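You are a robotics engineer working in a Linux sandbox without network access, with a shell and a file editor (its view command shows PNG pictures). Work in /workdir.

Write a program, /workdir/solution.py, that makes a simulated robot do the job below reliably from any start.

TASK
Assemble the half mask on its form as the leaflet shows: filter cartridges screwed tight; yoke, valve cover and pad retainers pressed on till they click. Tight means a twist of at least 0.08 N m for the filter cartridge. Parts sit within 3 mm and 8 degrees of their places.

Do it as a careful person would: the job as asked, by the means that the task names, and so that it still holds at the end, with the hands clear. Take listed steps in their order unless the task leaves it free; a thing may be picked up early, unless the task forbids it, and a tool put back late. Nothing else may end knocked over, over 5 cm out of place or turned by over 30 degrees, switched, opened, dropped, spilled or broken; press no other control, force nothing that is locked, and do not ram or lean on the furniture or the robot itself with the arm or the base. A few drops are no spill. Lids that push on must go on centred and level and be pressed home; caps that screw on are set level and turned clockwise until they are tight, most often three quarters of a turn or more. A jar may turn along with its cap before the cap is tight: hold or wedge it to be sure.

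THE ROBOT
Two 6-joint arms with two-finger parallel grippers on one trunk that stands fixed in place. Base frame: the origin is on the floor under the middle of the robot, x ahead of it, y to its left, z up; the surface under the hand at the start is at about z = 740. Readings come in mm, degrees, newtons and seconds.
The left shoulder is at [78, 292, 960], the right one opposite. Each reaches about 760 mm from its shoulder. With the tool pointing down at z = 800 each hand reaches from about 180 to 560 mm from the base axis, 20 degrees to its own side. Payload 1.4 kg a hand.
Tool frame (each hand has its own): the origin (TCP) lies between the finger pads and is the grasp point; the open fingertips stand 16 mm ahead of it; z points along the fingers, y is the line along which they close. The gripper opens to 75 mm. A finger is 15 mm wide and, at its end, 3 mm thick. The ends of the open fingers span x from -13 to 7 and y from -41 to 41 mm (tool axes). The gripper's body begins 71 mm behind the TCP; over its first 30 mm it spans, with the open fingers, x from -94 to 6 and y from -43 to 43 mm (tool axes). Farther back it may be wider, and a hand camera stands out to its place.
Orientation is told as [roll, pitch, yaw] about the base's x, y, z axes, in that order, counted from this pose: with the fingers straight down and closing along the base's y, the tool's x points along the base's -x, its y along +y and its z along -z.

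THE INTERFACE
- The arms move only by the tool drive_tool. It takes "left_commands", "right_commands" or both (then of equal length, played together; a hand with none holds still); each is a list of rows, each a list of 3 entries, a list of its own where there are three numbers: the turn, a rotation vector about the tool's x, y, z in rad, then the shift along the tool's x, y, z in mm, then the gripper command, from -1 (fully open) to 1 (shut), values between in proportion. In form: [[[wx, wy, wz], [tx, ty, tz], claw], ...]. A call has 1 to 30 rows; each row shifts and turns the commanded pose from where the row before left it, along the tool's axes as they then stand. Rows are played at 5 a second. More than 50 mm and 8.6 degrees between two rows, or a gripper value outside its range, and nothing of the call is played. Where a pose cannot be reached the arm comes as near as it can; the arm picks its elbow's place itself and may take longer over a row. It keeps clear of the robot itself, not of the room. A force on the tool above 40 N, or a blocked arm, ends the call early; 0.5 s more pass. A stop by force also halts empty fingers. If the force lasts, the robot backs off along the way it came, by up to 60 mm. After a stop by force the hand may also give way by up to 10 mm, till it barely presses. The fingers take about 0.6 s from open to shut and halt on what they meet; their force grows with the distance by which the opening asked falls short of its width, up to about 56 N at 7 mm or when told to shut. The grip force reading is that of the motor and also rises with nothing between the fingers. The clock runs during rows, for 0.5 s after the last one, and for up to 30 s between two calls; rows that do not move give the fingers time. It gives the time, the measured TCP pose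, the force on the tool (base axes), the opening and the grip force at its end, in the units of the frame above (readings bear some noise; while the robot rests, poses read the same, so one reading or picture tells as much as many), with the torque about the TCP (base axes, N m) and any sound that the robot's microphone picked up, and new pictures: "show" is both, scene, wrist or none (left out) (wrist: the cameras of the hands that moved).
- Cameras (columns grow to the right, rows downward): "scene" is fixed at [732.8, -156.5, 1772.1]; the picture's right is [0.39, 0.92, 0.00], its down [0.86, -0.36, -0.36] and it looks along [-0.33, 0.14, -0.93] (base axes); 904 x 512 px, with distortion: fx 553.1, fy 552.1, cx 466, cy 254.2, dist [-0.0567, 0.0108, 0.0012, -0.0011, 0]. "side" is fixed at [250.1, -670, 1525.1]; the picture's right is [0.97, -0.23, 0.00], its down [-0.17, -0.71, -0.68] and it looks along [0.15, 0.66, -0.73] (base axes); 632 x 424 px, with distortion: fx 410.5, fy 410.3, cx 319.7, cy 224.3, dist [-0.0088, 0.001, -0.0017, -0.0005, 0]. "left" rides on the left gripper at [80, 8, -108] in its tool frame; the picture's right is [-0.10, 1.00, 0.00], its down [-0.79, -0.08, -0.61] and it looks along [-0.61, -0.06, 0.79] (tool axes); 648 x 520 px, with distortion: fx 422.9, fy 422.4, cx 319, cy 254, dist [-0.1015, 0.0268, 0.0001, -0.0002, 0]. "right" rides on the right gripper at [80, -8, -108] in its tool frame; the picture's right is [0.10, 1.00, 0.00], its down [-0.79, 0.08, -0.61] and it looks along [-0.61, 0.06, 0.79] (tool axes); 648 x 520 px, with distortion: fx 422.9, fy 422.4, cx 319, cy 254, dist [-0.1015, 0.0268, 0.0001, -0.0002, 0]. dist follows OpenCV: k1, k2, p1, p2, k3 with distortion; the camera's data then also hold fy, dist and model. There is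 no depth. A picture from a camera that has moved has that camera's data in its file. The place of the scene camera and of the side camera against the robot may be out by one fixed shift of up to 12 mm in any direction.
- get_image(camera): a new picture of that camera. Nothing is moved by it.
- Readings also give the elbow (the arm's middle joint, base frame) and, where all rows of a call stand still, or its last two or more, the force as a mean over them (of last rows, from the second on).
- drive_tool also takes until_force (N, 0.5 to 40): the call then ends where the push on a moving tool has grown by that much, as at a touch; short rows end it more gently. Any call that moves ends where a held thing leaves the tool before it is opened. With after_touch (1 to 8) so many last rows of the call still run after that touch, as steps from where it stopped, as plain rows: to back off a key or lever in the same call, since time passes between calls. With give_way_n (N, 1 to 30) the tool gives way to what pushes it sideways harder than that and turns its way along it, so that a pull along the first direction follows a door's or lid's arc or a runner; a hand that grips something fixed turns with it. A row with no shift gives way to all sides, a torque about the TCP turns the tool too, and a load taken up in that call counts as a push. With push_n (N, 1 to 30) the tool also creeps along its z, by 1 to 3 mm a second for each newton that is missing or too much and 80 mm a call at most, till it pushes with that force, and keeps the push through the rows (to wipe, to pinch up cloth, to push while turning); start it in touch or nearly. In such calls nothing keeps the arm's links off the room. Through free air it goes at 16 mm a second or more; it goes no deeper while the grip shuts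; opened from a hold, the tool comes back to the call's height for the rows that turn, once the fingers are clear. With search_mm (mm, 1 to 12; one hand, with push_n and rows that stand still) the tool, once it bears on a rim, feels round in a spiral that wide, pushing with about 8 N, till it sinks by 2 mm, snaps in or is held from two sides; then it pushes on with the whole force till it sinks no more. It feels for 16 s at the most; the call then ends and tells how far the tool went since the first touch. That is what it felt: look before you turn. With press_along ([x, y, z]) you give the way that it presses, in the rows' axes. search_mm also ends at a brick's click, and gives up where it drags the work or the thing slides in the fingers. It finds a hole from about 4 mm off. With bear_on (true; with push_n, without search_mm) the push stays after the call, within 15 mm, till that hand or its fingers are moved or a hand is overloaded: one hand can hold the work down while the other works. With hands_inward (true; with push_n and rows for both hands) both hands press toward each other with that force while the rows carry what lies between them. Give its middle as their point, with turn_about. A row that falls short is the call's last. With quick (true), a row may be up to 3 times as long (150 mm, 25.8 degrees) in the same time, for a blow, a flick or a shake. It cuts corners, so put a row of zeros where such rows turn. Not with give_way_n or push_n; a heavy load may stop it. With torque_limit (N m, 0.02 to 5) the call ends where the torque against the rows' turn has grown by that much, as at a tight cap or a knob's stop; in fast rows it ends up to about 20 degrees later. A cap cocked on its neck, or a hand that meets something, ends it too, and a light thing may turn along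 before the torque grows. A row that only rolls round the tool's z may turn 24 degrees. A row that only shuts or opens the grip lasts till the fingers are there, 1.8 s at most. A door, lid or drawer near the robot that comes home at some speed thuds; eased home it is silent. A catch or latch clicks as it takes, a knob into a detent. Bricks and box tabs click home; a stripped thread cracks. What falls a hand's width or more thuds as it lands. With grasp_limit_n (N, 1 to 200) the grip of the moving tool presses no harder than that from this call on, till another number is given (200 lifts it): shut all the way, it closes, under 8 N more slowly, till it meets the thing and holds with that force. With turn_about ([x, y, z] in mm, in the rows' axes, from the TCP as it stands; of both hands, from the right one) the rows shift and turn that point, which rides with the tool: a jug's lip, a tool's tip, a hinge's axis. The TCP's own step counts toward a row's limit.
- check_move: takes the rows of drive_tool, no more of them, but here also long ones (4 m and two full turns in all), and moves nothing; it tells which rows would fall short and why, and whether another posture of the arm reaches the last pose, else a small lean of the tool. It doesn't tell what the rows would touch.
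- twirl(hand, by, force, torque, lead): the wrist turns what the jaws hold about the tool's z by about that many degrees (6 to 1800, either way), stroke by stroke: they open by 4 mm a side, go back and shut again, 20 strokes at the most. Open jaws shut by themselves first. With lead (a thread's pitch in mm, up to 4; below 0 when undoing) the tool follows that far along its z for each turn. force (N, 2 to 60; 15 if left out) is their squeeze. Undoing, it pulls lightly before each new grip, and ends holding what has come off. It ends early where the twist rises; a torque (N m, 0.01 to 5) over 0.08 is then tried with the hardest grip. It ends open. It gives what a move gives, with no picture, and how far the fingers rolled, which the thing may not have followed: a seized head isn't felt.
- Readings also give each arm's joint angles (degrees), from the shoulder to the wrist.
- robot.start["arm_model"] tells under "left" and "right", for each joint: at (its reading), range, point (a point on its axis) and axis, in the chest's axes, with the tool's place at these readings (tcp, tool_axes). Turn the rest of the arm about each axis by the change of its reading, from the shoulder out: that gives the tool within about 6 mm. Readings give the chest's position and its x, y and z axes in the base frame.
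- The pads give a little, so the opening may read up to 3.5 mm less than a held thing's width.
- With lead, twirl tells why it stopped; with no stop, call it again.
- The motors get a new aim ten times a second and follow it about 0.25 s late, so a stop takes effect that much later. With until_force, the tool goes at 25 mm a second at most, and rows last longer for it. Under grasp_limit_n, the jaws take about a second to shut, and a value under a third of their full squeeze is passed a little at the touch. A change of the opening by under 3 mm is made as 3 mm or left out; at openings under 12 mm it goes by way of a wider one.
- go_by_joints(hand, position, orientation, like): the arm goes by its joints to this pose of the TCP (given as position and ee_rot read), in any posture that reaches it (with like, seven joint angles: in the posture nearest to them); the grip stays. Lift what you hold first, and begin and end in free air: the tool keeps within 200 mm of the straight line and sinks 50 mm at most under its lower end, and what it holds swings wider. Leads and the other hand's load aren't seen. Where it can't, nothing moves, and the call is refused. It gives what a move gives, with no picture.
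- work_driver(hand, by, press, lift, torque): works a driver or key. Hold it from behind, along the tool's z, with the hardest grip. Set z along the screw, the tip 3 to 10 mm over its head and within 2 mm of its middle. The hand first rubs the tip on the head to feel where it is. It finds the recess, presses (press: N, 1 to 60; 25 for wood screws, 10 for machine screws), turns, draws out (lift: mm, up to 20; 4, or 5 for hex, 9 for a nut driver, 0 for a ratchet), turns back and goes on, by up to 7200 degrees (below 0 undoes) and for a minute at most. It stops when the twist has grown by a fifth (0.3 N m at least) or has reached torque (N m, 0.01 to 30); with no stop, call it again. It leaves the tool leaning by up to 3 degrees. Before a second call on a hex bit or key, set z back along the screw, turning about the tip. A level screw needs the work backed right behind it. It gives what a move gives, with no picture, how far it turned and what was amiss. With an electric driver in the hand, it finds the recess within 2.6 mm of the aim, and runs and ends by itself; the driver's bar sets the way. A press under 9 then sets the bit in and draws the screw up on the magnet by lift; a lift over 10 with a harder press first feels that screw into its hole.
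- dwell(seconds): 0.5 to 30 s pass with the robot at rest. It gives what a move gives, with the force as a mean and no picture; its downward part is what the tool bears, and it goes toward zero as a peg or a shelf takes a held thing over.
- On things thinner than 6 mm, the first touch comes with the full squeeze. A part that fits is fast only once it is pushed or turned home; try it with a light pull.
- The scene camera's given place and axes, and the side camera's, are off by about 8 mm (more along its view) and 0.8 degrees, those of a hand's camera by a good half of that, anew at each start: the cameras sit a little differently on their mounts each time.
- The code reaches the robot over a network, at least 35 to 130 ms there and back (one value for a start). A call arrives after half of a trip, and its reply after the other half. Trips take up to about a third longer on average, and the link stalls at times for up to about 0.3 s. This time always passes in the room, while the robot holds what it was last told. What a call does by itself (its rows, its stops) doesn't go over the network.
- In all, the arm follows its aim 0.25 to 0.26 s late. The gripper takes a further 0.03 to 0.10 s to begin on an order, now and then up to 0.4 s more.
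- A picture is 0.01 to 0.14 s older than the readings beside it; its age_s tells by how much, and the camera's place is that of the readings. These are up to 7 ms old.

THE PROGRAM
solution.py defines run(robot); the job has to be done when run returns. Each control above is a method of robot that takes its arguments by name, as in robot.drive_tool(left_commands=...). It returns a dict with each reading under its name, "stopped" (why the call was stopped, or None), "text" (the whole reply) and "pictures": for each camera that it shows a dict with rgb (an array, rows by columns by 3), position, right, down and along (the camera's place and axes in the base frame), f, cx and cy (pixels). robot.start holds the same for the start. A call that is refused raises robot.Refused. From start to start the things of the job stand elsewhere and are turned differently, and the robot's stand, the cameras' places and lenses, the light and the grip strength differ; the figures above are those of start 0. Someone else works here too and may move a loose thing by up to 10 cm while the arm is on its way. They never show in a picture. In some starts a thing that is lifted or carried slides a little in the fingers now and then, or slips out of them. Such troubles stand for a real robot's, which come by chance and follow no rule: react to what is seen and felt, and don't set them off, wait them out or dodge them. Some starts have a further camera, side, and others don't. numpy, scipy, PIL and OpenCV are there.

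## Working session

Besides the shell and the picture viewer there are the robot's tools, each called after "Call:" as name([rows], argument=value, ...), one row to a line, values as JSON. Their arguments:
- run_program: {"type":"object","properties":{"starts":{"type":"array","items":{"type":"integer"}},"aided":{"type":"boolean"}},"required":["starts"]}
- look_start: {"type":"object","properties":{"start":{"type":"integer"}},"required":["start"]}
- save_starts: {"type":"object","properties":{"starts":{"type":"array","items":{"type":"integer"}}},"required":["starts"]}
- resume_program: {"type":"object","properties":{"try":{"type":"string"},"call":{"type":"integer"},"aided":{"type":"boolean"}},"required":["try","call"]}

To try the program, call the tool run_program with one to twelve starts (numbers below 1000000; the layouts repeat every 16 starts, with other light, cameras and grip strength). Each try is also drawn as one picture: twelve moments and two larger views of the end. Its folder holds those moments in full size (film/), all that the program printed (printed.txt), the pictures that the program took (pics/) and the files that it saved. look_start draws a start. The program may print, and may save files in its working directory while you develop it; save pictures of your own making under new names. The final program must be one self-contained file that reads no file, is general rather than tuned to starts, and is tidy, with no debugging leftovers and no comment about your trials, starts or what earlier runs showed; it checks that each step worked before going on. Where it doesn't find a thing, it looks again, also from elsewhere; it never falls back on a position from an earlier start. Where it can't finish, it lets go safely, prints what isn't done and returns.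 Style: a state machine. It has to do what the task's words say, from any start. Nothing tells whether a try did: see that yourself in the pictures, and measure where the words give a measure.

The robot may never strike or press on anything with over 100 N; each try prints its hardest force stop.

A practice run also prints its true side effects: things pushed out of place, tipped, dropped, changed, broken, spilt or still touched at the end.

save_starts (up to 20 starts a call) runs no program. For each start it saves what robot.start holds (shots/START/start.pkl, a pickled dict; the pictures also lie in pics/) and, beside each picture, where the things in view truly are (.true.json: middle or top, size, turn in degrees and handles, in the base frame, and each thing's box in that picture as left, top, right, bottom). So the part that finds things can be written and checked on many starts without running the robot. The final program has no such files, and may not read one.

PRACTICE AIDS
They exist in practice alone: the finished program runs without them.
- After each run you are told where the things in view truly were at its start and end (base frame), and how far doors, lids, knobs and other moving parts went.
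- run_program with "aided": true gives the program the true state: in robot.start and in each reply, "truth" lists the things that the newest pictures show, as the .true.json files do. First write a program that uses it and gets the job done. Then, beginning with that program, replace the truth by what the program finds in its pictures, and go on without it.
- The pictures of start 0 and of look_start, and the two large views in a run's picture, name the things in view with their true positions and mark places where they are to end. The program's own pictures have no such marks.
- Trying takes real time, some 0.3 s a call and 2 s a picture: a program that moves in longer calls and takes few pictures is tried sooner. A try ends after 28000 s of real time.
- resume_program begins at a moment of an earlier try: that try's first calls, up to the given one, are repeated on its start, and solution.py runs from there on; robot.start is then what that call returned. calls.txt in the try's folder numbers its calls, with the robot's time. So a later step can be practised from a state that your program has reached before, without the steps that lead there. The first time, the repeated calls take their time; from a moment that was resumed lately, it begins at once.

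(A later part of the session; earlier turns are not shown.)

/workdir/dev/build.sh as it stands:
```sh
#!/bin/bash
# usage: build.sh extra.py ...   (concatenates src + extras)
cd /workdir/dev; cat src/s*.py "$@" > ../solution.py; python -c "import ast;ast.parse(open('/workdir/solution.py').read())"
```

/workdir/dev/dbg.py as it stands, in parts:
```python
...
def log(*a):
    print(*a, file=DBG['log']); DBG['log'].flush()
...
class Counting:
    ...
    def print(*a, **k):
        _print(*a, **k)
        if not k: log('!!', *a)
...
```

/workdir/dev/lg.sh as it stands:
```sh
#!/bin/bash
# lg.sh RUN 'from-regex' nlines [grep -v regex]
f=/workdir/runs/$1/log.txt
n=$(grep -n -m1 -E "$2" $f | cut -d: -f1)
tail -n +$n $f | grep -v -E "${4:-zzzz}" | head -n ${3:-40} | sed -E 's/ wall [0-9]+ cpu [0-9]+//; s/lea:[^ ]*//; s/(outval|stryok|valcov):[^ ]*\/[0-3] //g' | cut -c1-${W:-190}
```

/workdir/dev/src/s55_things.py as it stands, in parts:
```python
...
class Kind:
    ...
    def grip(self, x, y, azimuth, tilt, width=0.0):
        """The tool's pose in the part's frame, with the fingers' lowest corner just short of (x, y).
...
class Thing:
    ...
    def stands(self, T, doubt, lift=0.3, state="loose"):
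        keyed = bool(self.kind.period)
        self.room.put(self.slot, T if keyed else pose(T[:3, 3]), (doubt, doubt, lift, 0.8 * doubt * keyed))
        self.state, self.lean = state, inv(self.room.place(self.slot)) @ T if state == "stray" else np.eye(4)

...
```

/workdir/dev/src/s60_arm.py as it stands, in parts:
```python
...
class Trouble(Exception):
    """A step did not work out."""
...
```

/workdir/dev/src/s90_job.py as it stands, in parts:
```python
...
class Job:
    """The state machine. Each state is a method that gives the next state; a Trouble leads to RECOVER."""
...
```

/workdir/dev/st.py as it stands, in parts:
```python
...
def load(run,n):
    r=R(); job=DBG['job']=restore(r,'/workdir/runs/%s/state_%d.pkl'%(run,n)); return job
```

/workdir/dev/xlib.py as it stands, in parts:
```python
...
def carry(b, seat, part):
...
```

```bash
cd /workdir/dev; W=170 ./lg.sh 069_start130 '==' 70 'settle|relax|grip '
```

```text
== c139 t330 SURVEY facepiece right | 
  things form fix 543,-132 | leafle fix 687,-86 | facepi mis 542,-132 | yoke loo 420,-20 | outlet loo 327,-37 | inlet  loo 439,52 | inlet  loo 321,154 | valve  loo 369,26
== c144 t345 CHOOSE facepiece right | masfac:490,-357,774/126/180
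== c144 t345 HUNT facepiece right | masfac:490,-357,774/126/180
    v000 see facepiece OK s 0.75 n 263 sur 0.6 at [ 473.3 -371.1  737.8] 35.4 drift [ 0.  0. -0.]
== c150 t361 CHOOSE facepiece right | masfac:490,-357,774/126/180 
  plan facepiece [ 473.31 -371.14] -4.4 right tilt 60 w 6 loose 0 spot None
== c150 t361 FETCH facepiece right | masfac:490,-357,774/126/180 
    v001 see facepiece OK s 0.83 n 105 sur 2.1 at [ 470.8 -369.5  739.5] 37.7 drift [ 0.3  0.1 -0.5]
    v002 see facepiece OK s 0.79 n 55 sur 0.7 at [ 471.1 -369.6  739.8] 37.7 drift [-0.3  0.2 -0.9]
    v003 see facepiece OK s 0.81 n 94 sur 1.8 at [ 471.8 -369.1  740.3] 35.9 drift [ 0.   0.4 -0.6]
    v004 see facepiece OK s 0.83 n 100 sur 1.3 at [ 472.2 -368.8  740.6] 35.8 drift [-0.   0.1 -0.3]
== c171 t393 PRESENT facepiece right | masfac:491,-357,774/127/180 
== c173 t408 CHOOSE facepiece right | masfac:491,-357,774/127/180 
  plan facepiece [398.88  -4.02] 11.9 left tilt 11 w 30.7 stray 44 spot None
== c173 t408 FETCH facepiece left | masfac:491,-357,774/127/180 
    v005 see facepiece OK s 0.77 n 614 sur 2.4 at [397.7  -9.1 891.7] 24.9 drift [-0. -0.  0.]
== c176 t420 CHOOSE facepiece left | masfac:394,15,917/-68/43 
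  plan facepiece [397.68  -9.12] 11.9 left tilt 11 w 30.7 stray 43 spot None
== c176 t420 FETCH facepiece left | masfac:394,15,917/-68/43 
    v006 see facepiece OK s 0.75 n 488 sur 0.1 at [397.8  -9.1 892.1] 24.9 drift [-0. -0.  0.]
    v007 see facepiece OK s 0.76 n 567 sur 0.1 at [397.8  -9.2 892.3] 24.9 drift [-0. -0.  0.]
    v008 see facepiece OK s 0.79 n 551 sur 0.3 at [398.4  -8.2 892.4] 25.0 drift [-0. -0.  0.]
    v009 see facepiece OK s 0.79 n 556 sur 0.1 at [398.4  -8.1 892.1] 25.0 drift [-0. -0.  0.]
== c194 t450 RELEASE facepiece left | masfac:394,15,918/-68/43 
    v010 load facepiece OK s 0.76 n 542 sur 4.8 moved [-1.3  0.2  3.1] [ 0.  -0.2  0.4] w 29.3
== c199 t464 STAGE facepiece left | masfac:395,14,940/-68/43
    v011 load facepiece OK s 0.80 n 543 sur 4.8 moved [ 0.1 -0.   0. ] [ 0.   0.1 -0. ] w 29.3
    v012 see facepiece OK s 0.83 n 613 sur 1.7 at [480.9 179.3 740.2] 0.2 drift [-0.5  0.2  0.5]
== c206 t479 CHOOSE facepiece left | masfac:485,188,773/-89/0 
== c206 t479 CHOOSE facepiece left | masfac:485,188,773/-89/0 
  plan facepiece [480.87 179.31] 16.0 right tilt 38 w 30.7 loose 0 spot None
== c207 t486 FETCH facepiece right | masfac:485,188,773/-89/0 
    v013 see facepiece OK s 0.82 n 614 sur 1.1 at [480.2 179.8 740. ] -0.0 drift [ 0.2 -0.2 -0.4]
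    v014 see facepiece OK s 0.80 n 600 sur 1.1 at [479.8 180.5 739.9] -0.0 drift [ 0.9 -0.5  0.4]
    v015 see facepiece OK s 0.75 n 555 sur 0.7 at [479.6 180.6 740. ] 0.1 drift [ 0.7 -0.4  0.3]
    v016 load facepiece OK s 0.72 n 523 sur 1.6 moved [ 1.   0.3 -0.4] [-0.2  0.2  0.1] w 29.3
== c225 t513 OFFER facepiece right | masfac:483,187,791/-89/1 
    v017 see form OK s 0.95 n 67 sur 0.9 at [ 543.8 -131.2  740. ] -1.3 drift [0.4 0.6 0.4]
    v017 load facepiece OK s 0.72 n 524 sur 1.9 moved [ 0.2 -0.1 -0. ] [ 0.   0.2 -0.1] w 29.3
   sight [-2.02  0.26 34.19] [-0.3  0.5  0.4]
    v018 see form OK s 0.96 n 79 sur 1.0 at [ 543.8 -131.2  740. ] -1.3 drift [0.8 1.3 0.4]
    v018 load facepiece OK s 0.72 n 524 sur 1.8 moved [-0.1  0.1  0. ] [-0.  -0.1  0. ] w 29.3
   sight [ 1.29  0.25 21.47] [ 0.  -0.2  0.1]
    v019 see form OK s 0.96 n 81 sur 0.9 at [ 543.8 -131.2  740. ] -1.3 drift [0.4 0.7 0.9]
    v019 load facepiece OK s 0.72 n 525 sur 1.8 moved [ 0. -0. -0.] [ 0.  0. -0.] w 29.3
   sight [-0.64 -0.53 21.48] [-0.1 -0.   0.1]
    v020 see form OK s 0.92 n 103 sur 1.0 at [ 543.8 -131.1  739.8] -1.4 drift [ 0.5 -0.1  1.1]
    v020 load facepiece OK s 0.71 n 523 sur 1.6 moved [-0.2  0.1  0.1] [-0.1 -0.2  0. ] w 29.3
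   sight [-0.61 -0.33  0.82] [ 0.1 -0.1  0.1]
== c242 t535 INSPECT facepiece right | masfac:554,-120,784/-90/0 
    v021 see form OK s 0.96 n 70 sur 0.7 at [ 543.8 -131.1  739.8] -1.4 drift [0.1 0.6 0.7]
    v021 see facepiece OK s 0.80 n 610 sur 1.0 at [ 543.5 -131.3  750.2] -1.3 drift [0.2 0.2 0. ]
   measure facepiece [-0.88 -0.16  1.02]
== end c243 t535 wall 337 done 1 troubles [4, 0, 0, 0, 0, 0, 0, 0, 0, 0, 0, 0]
```

```bash
cd /workdir/dev; cat > drop4.py <<'EOF'
_lower = Job.lower
RND = {}
def lower_(self, stance):
    arm, seat = self.arm, self.seat
    if not RND:
        r = np.random.default_rng(int(abs(sum(self.robot.start['left_position'])) * 1000)); RND['todo'] = {int(r.choice([8, 9])), int(r.choice([2, 3, 4])), int(r.choice([0, 1, 5, 10, 11]))}; log('drops', RND['todo'])
    k = self.seats.index(seat)
    if k not in RND['todo']: return _lower(self, stance)
    RND['todo'].discard(k); kind = arm.load.kind
    thing, arm.load = arm.load, None; arm.grip(self.carry.width + 10)
    log('DROPPED', kind.name)
    thing.stands(arm.tool @ arm.in_hand, 50, state='missing'); raise Trouble('dropped')
Job.lower = lower_
STOP_AFTER = lambda job: job.seat and job.seat.troubles > 8
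EOF
./build.sh dbg.py drop4.py
```

```text
(no output)
```

Call:
run_program(starts=[227,228,229,230,231,232], aided=true)

```text
start 227: the program ran to its end; ended at 1455 s after 902 calls; force stops 0; side effects: none; picture: runs/070_start227/film.png
truly, at the start (base frame, mm): mask facepiece middle [572.0, 56.0, 773.0], turned -156.0 degrees; inlet valve middle [638.0, 265.0, 748.0], turned 142.0 degrees; inlet valve middle [495.0, -227.0, 748.0], turned 132.0 degrees; outlet valve middle [521.0, 258.0, 748.0], turned 155.0 degrees; dust pad middle [389.0, -171.0, 745.0], turned -22.0 degrees; dust pad middle [330.0, -295.0, 745.0], turned -136.0 degrees; valve cover middle [322.0, 153.0, 752.0], turned 65.0 degrees; strap yoke middle [683.0, 183.0, 746.0], turned -162.0 degrees; filter cartridge middle [571.0, -432.0, 758.0], turned -112.0 degrees; pad retainer middle [513.0, -299.0, 747.0], turned 121.0 degrees; filter cartridge middle [368.0, -75.0, 758.0], turned -174.0 degrees; pad retainer middle [729.0, -427.0, 747.0], turned -69.0 degrees; yellow wedge middle [493.0, -709.0, 753.0], turned 180.0 degrees
truly, at the end (base frame, mm): mask facepiece middle [554.0, -120.0, 783.0], turned -91.0 degrees; inlet valve middle [555.0, -160.0, 820.0], turned 73.0 degrees; inlet valve middle [558.0, -80.0, 820.0], turned -123.0 degrees; outlet valve middle [515.0, -119.0, 820.0], turned 115.0 degrees; dust pad middle [558.0, -80.0, 844.0], turned -13.0 degrees; dust pad middle [556.0, -160.0, 844.0], turned -112.0 degrees; valve cover middle [514.0, -119.0, 821.0], turned 25.0 degrees; strap yoke middle [595.0, -121.0, 808.0], turned 88.0 degrees; filter cartridge middle [557.0, -80.0, 826.0], turned 108.0 degrees; pad retainer middle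 [557.0, -80.0, 845.0], turned 148.0 degrees; filter cartridge middle [555.0, -160.0, 826.0], turned -19.0 degrees; pad retainer middle [555.0, -160.0, 845.0], turned -43.0 degrees
OFFER: dropped
OFFER: dropped
OFFER: dropped

start 228: the program ran to its end; ended at 1473 s after 862 calls; force stops 0; side effects: none; picture: runs/070_start228/film.png
truly, at the start (base frame, mm): mask facepiece middle [514.0, 200.0, 773.0], turned 164.0 degrees; inlet valve middle [670.0, 222.0, 748.0], turned -19.0 degrees; inlet valve middle [364.0, 174.0, 748.0], turned -176.0 degrees; outlet valve middle [526.0, 342.0, 748.0], turned 57.0 degrees; dust pad middle [352.0, 17.0, 745.0], turned -83.0 degrees; dust pad middle [501.0, -179.0, 745.0], turned 177.0 degrees; valve cover middle [579.0, 382.0, 752.0], turned 178.0 degrees; strap yoke middle [757.0, 355.0, 746.0], turned -67.0 degrees; filter cartridge middle [432.0, 52.0, 758.0], turned -171.0 degrees; pad retainer middle [492.0, -420.0, 747.0], turned 139.0 degrees; filter cartridge middle [407.0, -175.0, 758.0], turned -44.0 degrees; pad retainer middle [774.0, -307.0, 747.0], turned 93.0 degrees
truly, at the end (base frame, mm): mask facepiece middle [554.0, -20.0, 783.0], turned -91.0 degrees; inlet valve middle [555.0, -60.0, 820.0], turned -39.0 degrees; outlet valve middle [514.0, -20.0, 820.0], turned 14.0 degrees; dust pad middle [557.0, 20.0, 844.0], turned -75.0 degrees; dust pad middle [556.0, -60.0, 844.0], turned -166.0 degrees; valve cover middle [514.0, -19.0, 821.0], turned 136.0 degrees; strap yoke middle [595.0, -21.0, 808.0], turned 89.0 degrees; filter cartridge middle [555.0, -60.0, 826.0], turned 2.0 degrees; pad retainer middle [556.0, 20.0, 845.0], turned -177.0 degrees; filter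 cartridge middle [556.0, 20.0, 826.0], turned 149.0 degrees; pad retainer middle [555.0, -60.0, 845.0], turned 118.0 degrees; yellow wedge middle [493.0, -609.0, 753.0], turned 180.0 degrees
OFFER: dropped
DRAG: something is in the hand's way
OFFER: dropped
OFFER: dropped

start 229: the program ran to its end; ended at 1335 s after 826 calls; force stops 0; side effects: none; picture: runs/070_start229/film.png
truly, at the start (base frame, mm): mask facepiece middle [326.0, 177.0, 773.0], turned -85.0 degrees; inlet valve middle [362.0, 288.0, 748.0], turned 16.0 degrees; inlet valve middle [475.0, 474.0, 748.0], turned -10.0 degrees; outlet valve middle [266.0, 282.0, 748.0], turned 108.0 degrees; dust pad middle [441.0, 37.0, 745.0], turned -65.0 degrees; dust pad middle [491.0, -53.0, 745.0], turned 95.0 degrees; valve cover middle [630.0, 423.0, 752.0], turned -81.0 degrees; strap yoke middle [540.0, 315.0, 746.0], turned 8.0 degrees; filter cartridge middle [618.0, 11.0, 758.0], turned -122.0 degrees; pad retainer middle [422.0, -255.0, 747.0], turned -45.0 degrees; filter cartridge middle [328.0, 55.0, 758.0], turned 41.0 degrees; pad retainer middle [566.0, -236.0, 747.0], turned 31.0 degrees; yellow wedge middle [493.0, -409.0, 753.0], turned 180.0 degrees; red wedge middle [475.0, -522.0, 753.0], turned -3.0 degrees; red wedge middle [590.0, -409.0, 753.0], turned 0.0 degrees; yellow wedge middle [493.0, -635.0, 753.0], turned -177.0 degrees
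truly, at the end (base frame, mm): mask facepiece middle [554.0, 180.0, 783.0], turned -91.0 degrees; inlet valve middle [555.0, 140.0, 820.0], turned 0.0 degrees; inlet valve middle [557.0, 219.0, 820.0], turned -42.0 degrees; outlet valve middle [514.0, 180.0, 820.0], turned 141.0 degrees; dust pad middle [556.0, 220.0, 844.0], turned -45.0 degrees; dust pad middle [555.0, 140.0, 844.0], turned 115.0 degrees; valve cover middle [514.0, 181.0, 821.0], turned -113.0 degrees; strap yoke middle [595.0, 179.0, 808.0], turned -92.0 degrees; filter cartridge middle [556.0, 140.0, 826.0], turned 81.0 degrees; pad retainer middle [557.0, 220.0, 845.0], turned 24.0 degrees; filter cartridge middle [557.0, 220.0, 826.0], turned -91.0 degrees; pad retainer middle [556.0, 140.0, 845.0], turned 81.0 degrees; yellow wedge middle [493.0, -409.0, 753.0], turned 180.0 degrees; red wedge middle [475.0, -522.0, 753.0], turned -3.0 degrees; yellow wedge middle [493.0, -635.0, 753.0], turned -177.0 degrees; red wedge middle [590.0, -409.0, 753.0], turned 0.0 degrees
OFFER: dropped
OFFER: dropped
OFFER: dropped

start 230: the program ran to its end; ended at 1297 s after 837 calls; force stops 0; side effects: none; picture: runs/070_start230/film.png
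truly, at the start (base frame, mm): mask facepiece middle [584.0, 98.0, 773.0], turned -93.0 degrees; inlet valve middle [474.0, 23.0, 748.0], turned 118.0 degrees; inlet valve middle [416.0, 12.0, 748.0], turned -50.0 degrees; outlet valve middle [517.0, 232.0, 748.0], turned 135.0 degrees; dust pad middle [379.0, -85.0, 745.0], turned 36.0 degrees; dust pad middle [336.0, -224.0, 745.0], turned -86.0 degrees; valve cover middle [344.0, -3.0, 752.0], turned 90.0 degrees; strap yoke middle [325.0, 112.0, 746.0], turned -60.0 degrees; filter cartridge middle [470.0, -255.0, 758.0], turned -6.0 degrees; pad retainer middle [241.0, -309.0, 747.0], turned 74.0 degrees; filter cartridge middle [478.0, -375.0, 758.0], turned 152.0 degrees; pad retainer middle [597.0, -337.0, 747.0], turned 102.0 degrees
truly, at the end (base frame, mm): mask facepiece middle [554.0, -120.0, 783.0], turned -91.0 degrees; inlet valve middle [556.0, -160.0, 820.0], turned 94.0 degrees; inlet valve middle [557.0, -80.0, 820.0], turned -65.0 degrees; outlet valve middle [514.0, -120.0, 820.0], turned 98.0 degrees; dust pad middle [557.0, -80.0, 844.0], turned 36.0 degrees; dust pad middle [556.0, -160.0, 844.0], turned -80.0 degrees; valve cover middle [514.0, -119.0, 821.0], turned 66.0 degrees; strap yoke middle [595.0, -121.0, 808.0], turned -91.0 degrees; filter cartridge middle [556.0, -160.0, 826.0], turned 156.0 degrees; pad retainer middle [556.0, -160.0, 845.0], turned 88.0 degrees; filter cartridge middle [557.0, -80.0, 826.0], turned 8.0 degrees; pad retainer middle [557.0, -80.0, 845.0], turned 132.0 degrees
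OFFER: dropped
OFFER: dropped
OFFER: dropped

start 231: the program ran to its end; ended at 1214 s after 687 calls; force stops 0; side effects: none; picture: runs/070_start231/film.png
truly, at the start (base frame, mm): mask facepiece middle [614.0, 17.0, 773.0], turned 180.0 degrees; inlet valve middle [453.0, 62.0, 748.0], turned -72.0 degrees; inlet valve middle [404.0, -163.0, 748.0], turned -98.0 degrees; outlet valve middle [460.0, 116.0, 748.0], turned -98.0 degrees; dust pad middle [378.0, -573.0, 745.0], turned 83.0 degrees; dust pad middle [476.0, -323.0, 745.0], turned 143.0 degrees; valve cover middle [387.0, 79.0, 752.0], turned -154.0 degrees; strap yoke middle [710.0, 213.0, 746.0], turned 143.0 degrees; filter cartridge middle [431.0, -15.0, 758.0], turned -99.0 degrees; pad retainer middle [395.0, -411.0, 747.0], turned 106.0 degrees; filter cartridge middle [388.0, -266.0, 758.0], turned 74.0 degrees; pad retainer middle [653.0, -435.0, 747.0], turned 107.0 degrees; yellow wedge middle [493.0, -759.0, 753.0], turned 180.0 degrees
truly, at the end (base frame, mm): mask facepiece middle [554.0, -170.0, 783.0], turned -91.0 degrees; inlet valve middle [555.0, -211.0, 820.0], turned -108.0 degrees; inlet valve middle [556.0, -131.0, 820.0], turned -93.0 degrees; outlet valve middle [514.0, -170.0, 820.0], turned -128.0 degrees; dust pad middle [378.0, -573.0, 745.0], turned 83.0 degrees; dust pad middle [476.0, -323.0, 745.0], turned 143.0 degrees; valve cover middle [514.0, -170.0, 821.0], turned 169.0 degrees; strap yoke middle [595.0, -171.0, 808.0], turned 89.0 degrees; filter cartridge middle [557.0, -130.0, 826.0], turned 64.0 degrees; pad retainer middle [395.0, -411.0, 747.0], turned 106.0 degrees; filter cartridge middle [556.0, -210.0, 826.0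], turned -103.0 degrees; pad retainer middle [653.0, -435.0, 747.0], turned 107.0 degrees
OFFER: dropped
OFFER: dropped
HUNT: the arm was stopped: right hand out of reach, approached as far as the arm can
HUNT: the arm was stopped: right hand out of reach, approached as far as the arm can
HUNT: the arm was stopped: right hand out of reach, approached as far as the arm can
HUNT: the arm was stopped: right hand out of reach, approached as far as the arm can
HUNT: the arm was stopped: right hand out of reach, approached as far as the arm can

start 232: the program ran to its end; ended at 1748 s after 1022 calls; force stops 0; side effects: none; picture: runs/070_start232/film.png
truly, at the start (base frame, mm): mask facepiece middle [717.0, 336.0, 773.0], turned 65.0 degrees; inlet valve middle [597.0, 337.0, 748.0], turned 170.0 degrees; inlet valve middle [557.0, -199.0, 748.0], turned -86.0 degrees; outlet valve middle [520.0, 314.0, 748.0], turned 155.0 degrees; dust pad middle [486.0, -162.0, 745.0], turned -86.0 degrees; dust pad middle [337.0, -211.0, 745.0], turned 47.0 degrees; valve cover middle [532.0, 428.0, 752.0], turned -58.0 degrees; strap yoke middle [228.0, 97.0, 746.0], turned -140.0 degrees; filter cartridge middle [392.0, -98.0, 758.0], turned -154.0 degrees; pad retainer middle [418.0, -362.0, 747.0], turned 50.0 degrees; filter cartridge middle [375.0, -3.0, 758.0], turned -35.0 degrees; pad retainer middle [716.0, -327.0, 747.0], turned -121.0 degrees; yellow wedge middle [493.0, -609.0, 753.0], turned 180.0 degrees; red wedge middle [590.0, -609.0, 753.0], turned 0.0 degrees; red wedge middle [475.0, -722.0, 753.0], turned -3.0 degrees
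truly, at the end (base frame, mm): mask facepiece middle [554.0, -20.0, 783.0], turned -91.0 degrees; inlet valve middle [557.0, 20.0, 820.0], turned 88.0 degrees; inlet valve middle [555.0, -60.0, 820.0], turned -76.0 degrees; outlet valve middle [515.0, -19.0, 820.0], turned 120.0 degrees; dust pad middle [555.0, -61.0, 844.0], turned -76.0 degrees; dust pad middle [557.0, 21.0, 844.0], turned 78.0 degrees; valve cover middle [514.0, -19.0, 821.0], turned -110.0 degrees; strap yoke middle [595.0, -21.0, 808.0], turned 90.0 degrees; filter cartridge middle [556.0, -60.0, 826.0], turned 27.0 degrees; pad retainer middle [557.0, 20.0, 845.0], turned 92.0 degrees; filter cartridge middle [557.0, 20.0, 826.0], turned 119.0 degrees; pad retainer middle [556.0, -60.0, 845.0], turned -61.0 degrees; yellow wedge middle [493.0, -609.0, 753.0], turned 180.0 degrees
OFFER: dropped
FETCH: the inlet valve is not where it was
OFFER: the cartridge slipped out of the fingers
OFFER: dropped
OFFER: dropped
```

```bash
cd /workdir/dev; for s in 227 228 229 230 231 232; do echo "--- $s"; grep -A7 DROPPED /workdir/runs/070_start$s/log.txt | grep -E 'DROPPED|^== ' | sed -E 's/ wall [0-9]+ cpu [0-9]+//; s/\|.*//' | tr '\n' ';' | cut -c1-600; echo; tail -1 /workdir/runs/070_start$s/log.txt; done; grep -n -E 'DROPPED|!!' /workdir/runs/070_start231/log.txt
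```

```text
--- 227
DROPPED inlet valve;== c321 t550 RECOVER inlet valve right ;== c323 t554 SURVEY inlet valve right ;== c328 t568 CHOOSE inlet valve right ;== c328 t568 HUNT inlet valve right ;DROPPED dust pad;== c752 t1219 RECOVER dust pad right ;== c754 t1223 SURVEY dust pad right ;== c759 t1238 CHOOSE dust pad right ;== c759 t1238 HUNT dust pad right ;DROPPED retainer;== c793 t1280 RECOVER retainer right ;== c795 t1284 SURVEY retainer right ;== c800 t1299 CHOOSE retainer right ;== c800 t1299 HUNT retainer right ;

== end c902 t1455 wall 1198 done 12 troubles [0, 0, 0, 0, 2, 0, 0, 0, 0, 2, 2, 0]
--- 228
DROPPED facepiece;== c56 t114 RECOVER facepiece left ;== c58 t119 SURVEY facepiece left ;== c63 t136 CHOOSE facepiece left ;== c63 t136 HUNT facepiece left ;DROPPED inlet valve;== c250 t452 RECOVER inlet valve left ;== c252 t457 SURVEY inlet valve left ;== c257 t472 CHOOSE inlet valve left ;== c257 t472 HUNT inlet valve left ;DROPPED dust pad;== c626 t1121 RECOVER dust pad left ;== c628 t1126 SURVEY dust pad left ;== c633 t1141 CHOOSE dust pad left ;== c633 t1141 HUNT dust pad left ;

== end c862 t1473 wall 1177 done 12 troubles [2, 1, 0, 2, 0, 0, 0, 0, 2, 0, 0, 0]
--- 229
DROPPED inlet valve;== c242 t351 RECOVER inlet valve left ;== c244 t356 SURVEY inlet valve left ;== c249 t370 CHOOSE inlet valve left ;== c249 t370 HUNT inlet valve left ;DROPPED dust pad;== c553 t916 RECOVER dust pad left ;== c555 t920 SURVEY dust pad left ;== c560 t934 CHOOSE dust pad left ;== c560 t934 HUNT dust pad left ;DROPPED retainer;== c689 t1124 RECOVER retainer left ;== c691 t1129 SURVEY retainer left ;== c696 t1143 CHOOSE retainer left ;== c696 t1143 HUNT retainer left ;

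== end c826 t1335 wall 1097 done 12 troubles [0, 0, 0, 0, 2, 0, 0, 0, 2, 0, 2, 0]
--- 230
DROPPED facepiece;== c69 t136 RECOVER facepiece left ;== c71 t140 SURVEY facepiece left ;== c77 t158 CHOOSE facepiece left ;== c77 t158 HUNT facepiece left ;DROPPED inlet valve;== c238 t370 RECOVER inlet valve right ;== c240 t374 SURVEY inlet valve right ;== c245 t388 CHOOSE inlet valve right ;== c245 t388 HUNT inlet valve right ;DROPPED dust pad;== c665 t1043 RECOVER dust pad right ;== c667 t1047 SURVEY dust pad right ;== c672 t1062 CHOOSE dust pad right ;== c672 t1062 HUNT dust pad right ;

== end c837 t1297 wall 1099 done 12 troubles [2, 0, 0, 2, 0, 0, 0, 0, 2, 0, 0, 0]
--- 231
DROPPED yoke;== c156 t277 RECOVER yoke right ;== c158 t282 SURVEY yoke right ;== c163 t296 CHOOSE yoke right ;== c163 t296 HUNT yoke right ;DROPPED outlet valve;== c218 t368 RECOVER outlet valve right ;== c220 t372 SURVEY outlet valve right ;== c225 t386 CHOOSE outlet valve right ;== c225 t386 HUNT outlet valve right ;

== end c687 t1214 wall 1040 done 8 troubles [0, 2, 2, 0, 0, 0, 0, 0, 10, 0, 0, 0]
--- 232
DROPPED outlet valve;== c246 t432 RECOVER outlet valve left ;== c248 t437 SURVEY outlet valve left ;== c253 t452 CHOOSE outlet valve left ;== c253 t452 HUNT outlet valve left ;DROPPED dust pad;== c838 t1444 RECOVER dust pad right ;== c840 t1448 SURVEY dust pad right ;== c845 t1463 CHOOSE dust pad right ;== c845 t1463 HUNT dust pad right ;DROPPED retainer;== c887 t1531 RECOVER retainer right ;== c889 t1535 SURVEY retainer right ;== c894 t1551 CHOOSE retainer right ;== c894 t1551 HUNT retainer right ;

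== end c1022 t1748 wall 1437 done 12 troubles [0, 0, 2, 1, 0, 0, 0, 3, 0, 2, 2, 0]
105:DROPPED yoke
106:!! OFFER: dropped
158:DROPPED outlet valve
159:!! OFFER: dropped
460:!! HUNT: the arm was stopped: right hand out of reach, approached as far as the arm can
469:!! HUNT: the arm was stopped: right hand out of reach, approached as far as the arm can
479:!! HUNT: the arm was stopped: right hand out of reach, approached as far as the arm can
489:!! HUNT: the arm was stopped: right hand out of reach, approached as far as the arm can
499:!! HUNT: the arm was stopped: right hand out of reach, approached as far as the arm can
```

```bash
cd /workdir/dev; sed -n 1,3p /workdir/runs/070_start231/log.txt | cut -c1-420; grep -n things /workdir/runs/070_start231/log.txt | cut -c1-400; sed -n 440,482p /workdir/runs/070_start231/log.txt | sed -E 's/ wall [0-9]+ cpu [0-9]+//; s/\| masfac.*//' | cut -c1-260
```

```text
== c0 t0 wall 2 cpu 4 SURVEY facepiece None | 
  things form fix 540,-190 | leafle fix 708,-139 | facepi loo 599,-2 | yoke loo 699,186 | outlet loo 448,97 | inlet  loo 391,-182 | inlet  loo 441,42 | valve  loo 376,61 | cartri loo 373,-288 | dust p loo 461,-346 | retain loo 643,-462 | cartri loo 420,-34 | dust p mis 0,0 | retain loo 379,-433 | facepi mis 0,0 clutter 0
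== c6 t18 wall 25 cpu 11 CALIBRATE facepiece None | masfac:614,17,773/180/0
2:  things form fix 540,-190 | leafle fix 708,-139 | facepi loo 599,-2 | yoke loo 699,186 | outlet loo 448,97 | inlet  loo 391,-182 | inlet  loo 441,42 | valve  loo 376,61 | cartri loo 373,-288 | dust p loo 461,-346 | retain loo 643,-462 | cartri loo 420,-34 | dust p mis 0,0 | retain loo 379,-433 | facepi mis 0,0 clutter 0
24:  things form fix 553,-176 | leafle fix 719,-125 | facepi loo 614,9 | yoke loo 715,201 | outlet loo 462,113 | inlet  loo 402,-167 | inlet  loo 455,58 | valve  loo 389,77 | cartri loo 383,-269 | dust p loo 472,-330 | retain loo 649,-444 | cartri loo 431,-20 | dust p mis 0,0 | retain loo 387,-415 | facepi mis 0,0 clutter 0
109:  things form fix 553,-176 | leafle fix 719,-125 | facepi fix 552,-176 | yoke mis 593,-175 | outlet loo 462,113 | inlet  loo 403,-168 | inlet  loo 454,57 | valve  loo 389,76 | cartri loo 384,-269 | dust p loo 473,-330 | retain loo 650,-444 | cartri loo 431,-21 | dust p mis 0,0 | retain loo 388,-415 | facepi mis 0,0 clutter 0
162:  things form fix 553,-176 | leafle fix 719,-125 | facepi fix 552,-176 | yoke fix 593,-177 | outlet mis 510,-176 | inlet  loo 403,-168 | inlet  loo 454,57 | valve  loo 389,76 | cartri loo 384,-269 | dust p loo 473,-330 | retain loo 650,-444 | cartri loo 431,-21 | dust p mis 0,0 | retain loo 388,-415 | facepi mis 0,0 clutter 0
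463:  things form fix 553,-176 | leafle fix 719,-125 | facepi fix 551,-176 | yoke fix 593,-177 | outlet fix 512,-176 | inlet  fix 554,-136 | inlet  fix 553,-217 | valve  fix 512,-176 | cartri fix 553,-216 | dust p loo 473,-330 | retain loo 650,-444 | cartri fix 554,-136 | dust p mis 0,0 | retain loo 388,-415 | facepi mis 0,0 clutter 0
472:  things form fix 553,-176 | leafle fix 719,-125 | facepi fix 551,-176 | yoke fix 593,-177 | outlet fix 512,-176 | inlet  fix 554,-136 | inlet  fix 553,-217 | valve  fix 512,-176 | cartri fix 553,-216 | dust p loo 473,-330 | retain loo 650,-444 | cartri fix 554,-136 | dust p mis 0,0 | retain loo 388,-415 | facepi mis 0,0 clutter 0
482:  things form fix 553,-176 | leafle fix 719,-125 | facepi fix 551,-176 | yoke fix 593,-177 | outlet fix 512,-176 | inlet  fix 554,-136 | inlet  fix 553,-217 | valve  fix 512,-176 | cartri fix 553,-216 | dust p loo 473,-330 | retain loo 650,-444 | cartri fix 554,-136 | dust p mis 0,0 | retain loo 388,-415 | facepi mis 0,0 clutter 0
492:  things form fix 553,-176 | leafle fix 719,-125 | facepi fix 551,-176 | yoke fix 593,-177 | outlet fix 512,-176 | inlet  fix 554,-136 | inlet  fix 553,-217 | valve  fix 512,-176 | cartri fix 553,-216 | dust p loo 473,-330 | retain loo 650,-444 | cartri fix 554,-136 | dust p mis 0,0 | retain loo 388,-415 | facepi mis 0,0 clutter 0
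      settle 1 [ 0.4 -0.8  0.7]
      grip [0] moved [ 0.2  0.7 -0.9]
      work 2 [-0. -0. -4.] F [3.4, -0.3, 3.8] T [0.04, 0.06, 0.03] az 12 None
  t=990 c616 STOPPED stopped in row 18 (right hand): the torque grew by the amount asked; the commanded pose is now the measured one
  t=990 c616 reply {'stopped in row 18 (right hand)': 'the torque grew by the amount asked; the commanded pose is now the measured one'}
      work 27 [-0. -0. -4.] F [-6.2, -0.9, 0.2] T [-0.03, 0.04, -0.08] az -50 stopped in row 18 (right hand): the torque grew by the amount asked; the commanded pose is now the measured one
    v113 see cartridge OK s 0.86 n 312 sur 2.0 at [ 553.1 -216.8  811.9] 0.0 drift [-1.4 -0.9  4.3]
      settle 1 [ 0.  -0.6  0.2]
      grip [0] moved [-0.9  0.2 -1.8]
      work 2 [-0. -0. -4.] F [-0.6, -0.7, 2.6] T [0.05, -0.03, -0.04] az 12 None
  t=1003 c624 STOPPED stopped in row 4 (right hand): the torque grew by the amount asked; the commanded pose is now the measured one
  t=1003 c624 reply {'stopped in row 4 (right hand)': 'the torque grew by the amount asked; the commanded pose is now the measured one'}
      work 27 [-0. -0. -4.] F [1.8, -0.5, 0.8] T [0.0, 0.03, -0.03] az 10 stopped in row 4 (right hand): the torque grew by the amount asked; the commanded pose is now the measured one
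    v114 see facepiece OK s 0.79 n 120 sur 0.9 at [ 551.9 -176.7  749.9] -1.4 drift [-1.3 -0.4 -0.7]
    v114 see cartridge OK s 0.84 n 328 sur 0.8 at [ 553.  -216.7  810.6] 0.0 drift [-1.  -0.5  1.9]
   measure cartridge [-0.14 -0.03  0.37]
== c628 t1009 CHOOSE dust pad right 
== c628 t1009 HUNT dust pad right 
      grip [75] moved [1.3 0.1 4.1]
  t=1017 c631 reply {'right hand out of reach, approached as far as the arm can': "row 23 (row 23: the arm would meet the robot's body; short by 11.0 mm and 2.0 degrees)"}
!! HUNT: the arm was stopped: right hand out of reach, approached as far as the arm can
== c631 t1017 RECOVER dust pad right 
== c632 t1018 SURVEY dust pad right 
  things form fix 553,-176 | leafle fix 719,-125 | facepi fix 551,-176 | yoke fix 593,-177 | outlet fix 512,-176 | inlet  fix 554,-136 | inlet  fix 553,-217 | valve  fix 512,-176 | cartri fix 553,-216 | dust p loo 473,-330 | retain loo 650,-444 | cartri fix 55
== c637 t1032 CHOOSE dust pad right 
== c637 t1032 HUNT dust pad right 
    v115 anyhow [272. 183. 744.] -> 0.54 [258. 179. 741.] lean 95 
    v115 anyhow [257. 236. 744.] -> 0.35 [270. 228. 757.] lean 64 
  t=1062 c645 reply {'right hand out of reach, approached as far as the arm can': "row 20 (row 20: the arm would meet the robot's body; short by 13.0 mm and 3.0 degrees)"}
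!! HUNT: the arm was stopped: right hand out of reach, approached as far as the arm can
== c645 t1062 RECOVER dust pad right 
== c646 t1063 SURVEY dust pad right 
  things form fix 553,-176 | leafle fix 719,-125 | facepi fix 551,-176 | yoke fix 593,-177 | outlet fix 512,-176 | inlet  fix 554,-136 | inlet  fix 553,-217 | valve  fix 512,-176 | cartri fix 553,-216 | dust p loo 473,-330 | retain loo 650,-444 | cartri fix 55
== c651 t1077 CHOOSE dust pad right 
== c651 t1077 HUNT dust pad right 
    v116 anyhow [272. 156. 744.] -> 0.47 [262. 162. 737.] lean 95 
    v116 anyhow [266. 218. 744.] -> 0.42 [265. 212. 745.] lean 42 
    v116 anyhow [339. 141. 744.] -> 0.25 [319. 148. 732.] lean 52 
  t=1112 c659 reply {'right hand out of reach, approached as far as the arm can': "row 20 (row 20: the arm would meet the robot's body; short by 14.0 mm and 3.0 degrees)"}
!! HUNT: the arm was stopped: right hand out of reach, approached as far as the arm can
== c659 t1112 RECOVER dust pad right 
== c660 t1113 SURVEY dust pad right 
  things form fix 553,-176 | leafle fix 719,-125 | facepi fix 551,-176 | yoke fix 593,-177 | outlet fix 512,-176 | inlet  fix 554,-136 | inlet  fix 553,-217 | valve  fix 512,-176 | cartri fix 553,-216 | dust p loo 473,-330 | retain loo 650,-444 | cartri fix 55
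```

View /workdir/runs/070_start231/film.png

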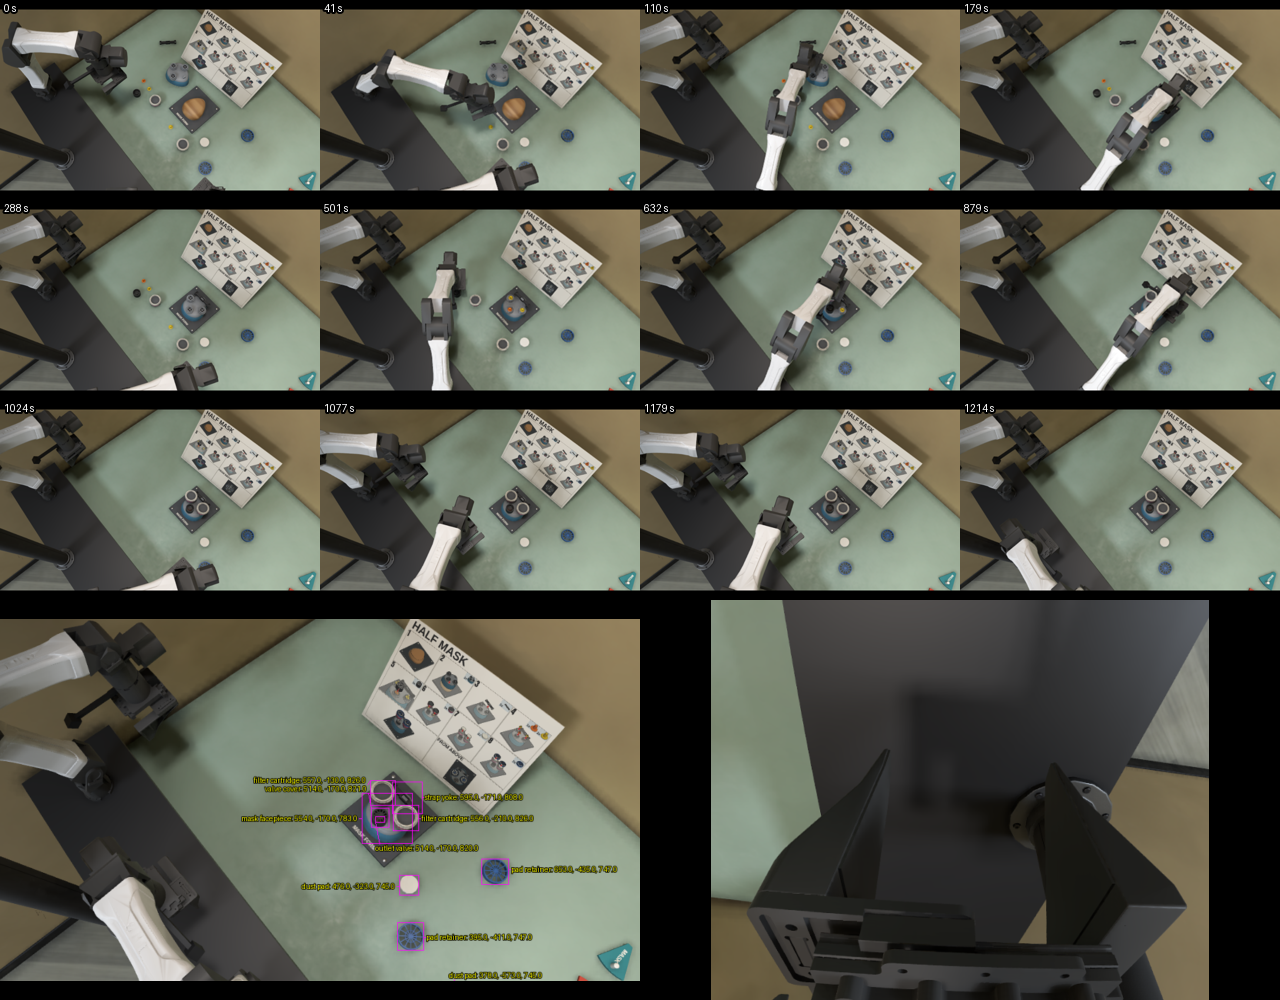

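```bash
cd /workdir/dev; cat st.py off.py | head -60; python - <<'EOF'
import json
d=json.load(open('/workdir/start0/pics/000_scene.json')); print(d)
EOF
```

```text
# offline state loader: from st import *; job = load('043_start7', 74)
import glob,pickle,os,sys
os.makedirs('/tmp/st',exist_ok=True); _cwd=os.getcwd(); os.chdir('/tmp/st')
exec(''.join(open(f).read() for f in sorted(glob.glob(os.environ.get('SRC','/workdir/dev/src')+'/s*.py'))+['/workdir/dev/dbg.py']))
os.chdir(_cwd)
class R:
    start=None; Refused=RuntimeError
def load(run,n):
    r=R(); job=DBG['job']=restore(r,'/workdir/runs/%s/state_%d.pkl'%(run,n)); return job
# offline replay of a saved view: from off import *; b,a,v = view('038_start1', 0)
import glob,pickle,json,sys,os,time,cv2,numpy as np
exec(''.join(open(f).read() for f in sorted(glob.glob(os.environ.get('SRC','/workdir/dev/src')+'/s*.py'))))
np.set_printoptions(suppress=True, precision=2, linewidth=220)
KINDS={k.name:k for k in list(globals().values()) if isinstance(k,Kind)}
class R:
    start=pickle.load(open('/workdir/shots/0/start.pkl','rb')); Refused=RuntimeError
def view(run,n):
    d=pickle.load(open('/workdir/runs/%s/v%03d.pkl'%(run,n),'rb'))
    f=[p for p in sorted(glob.glob('/workdir/runs/%s/pics/*.png'%run),key=lambda p:int(os.path.basename(p).split('_')[0])) if ('left' in p or 'right' in p) and '/000_' not in p][n]
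    data=dict(d['data'],rgb=cv2.imread(f)[:,:,::-1]); job=Job(R); b=job.bench
    b.room.state,b.room.cover=d['room'][0].copy(),d['room'][1].astype(float)
    for t,(_,st) in zip(b.things,d['things']): t.state=st
    a=b.arms[d['hand']]; a.eye=d['eye']; v=Picture(data); v.hand=d['hand']; read=v.pose@inv(d.get('mount',a.mount)); v.q=joints_for(v.hand,read); v.mask_hand(a.eye,d['width'])
    a.readings.update({v.hand+'_position':read[:3,3],v.hand+'_ee_rot':Rotation.from_matrix(read[:3,:3]@DOWN.T).as_euler('xyz',degrees=True),v.hand+'_grip_width':d['width']})
    a.drift=d['tool']@inv(a.tool); a.in_hand,a.gripped=d['in_hand'],d['gripped']
    if d['load']:
        a.load=b.all(KINDS[d['load']],'held')[0]; a.shapes=[a.load.kind.shape.squashed(a.in_hand[1,:3],s) for s in np.arange(1,.999-a.load.kind.softness,-.025)]
    v.truth=d['truth']; v.job=job
    return b,a,v
def show(v,fits,crop=None,z=2):
    im=cv2.resize((255*(v.rgb/255).clip(0,1)**.7).astype(np.uint8),None,fx=z,fy=z,interpolation=cv2.INTER_CUBIC)
    for f in fits:
        if f and f.count:
            for q,h in zip(f.outline.pixels,f.hits): cv2.circle(im,tuple(np.rint(((q+.5)*z-.5)*4).astype(int)),4,(0,255,0) if h>.5 else (255,0,0),-1,cv2.LINE_AA,2)
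    im=im[::-1,::-1]
    return im if crop is None else im[crop[1]*z//2:crop[3]*z//2,crop[0]*z//2:crop[2]*z//2]
{'position': [732.8, -156.5, 1772.1], 'right': [0.3898, 0.9209, 0.0], 'down': [0.858, -0.3632, -0.3632], 'along': [-0.3344, 0.1416, -0.9317], 'f': 553.1, 'cx': 466.0, 'cy': 254.2, 'fy': 552.1, 'dist': [-0.0567, 0.0108, 0.0012, -0.0011, 0], 'model': 'radial', 'age_s': 0.124}
```

View /workdir/start0/pics/000_scene.png

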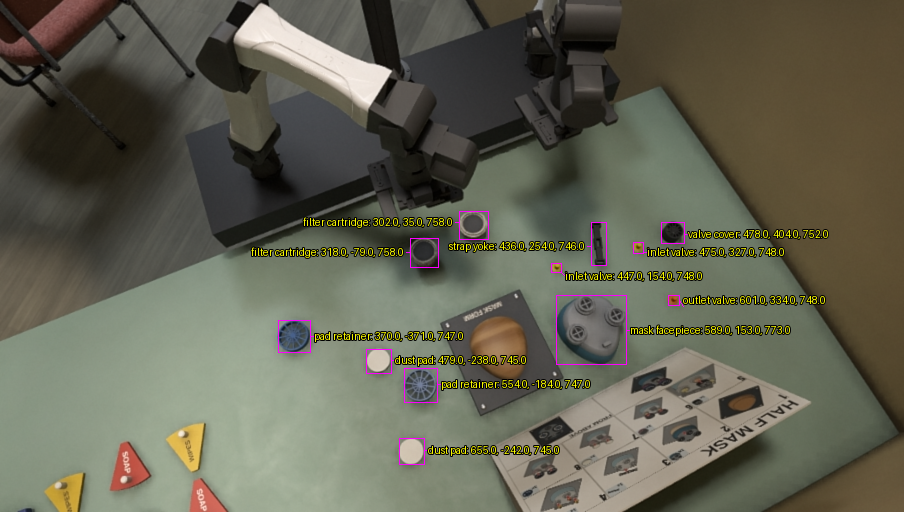

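```bash
cd /workdir/runs; for d in 05[0-9]_* 06[0-9]_* 070_*; do f=$d/log.txt; [ -f $f ] || continue; head -1 $f | grep -q '^== c0' || continue; l=$(grep things $f | sed -n 2p | sed 's/facepi mis 0,0 clutter//' | grep -o '[a-z ]* mis [-0-9,]*' | tr '\n' ';'); [ -n "$l" ] && echo "$d $l"; done; ls -d 05[0-9]_* 06[0-9]_* 070_* | wc -l
```

```text
059_start159  dust p mis 0,0;
070_start231  dust p mis 0,0;
129
```

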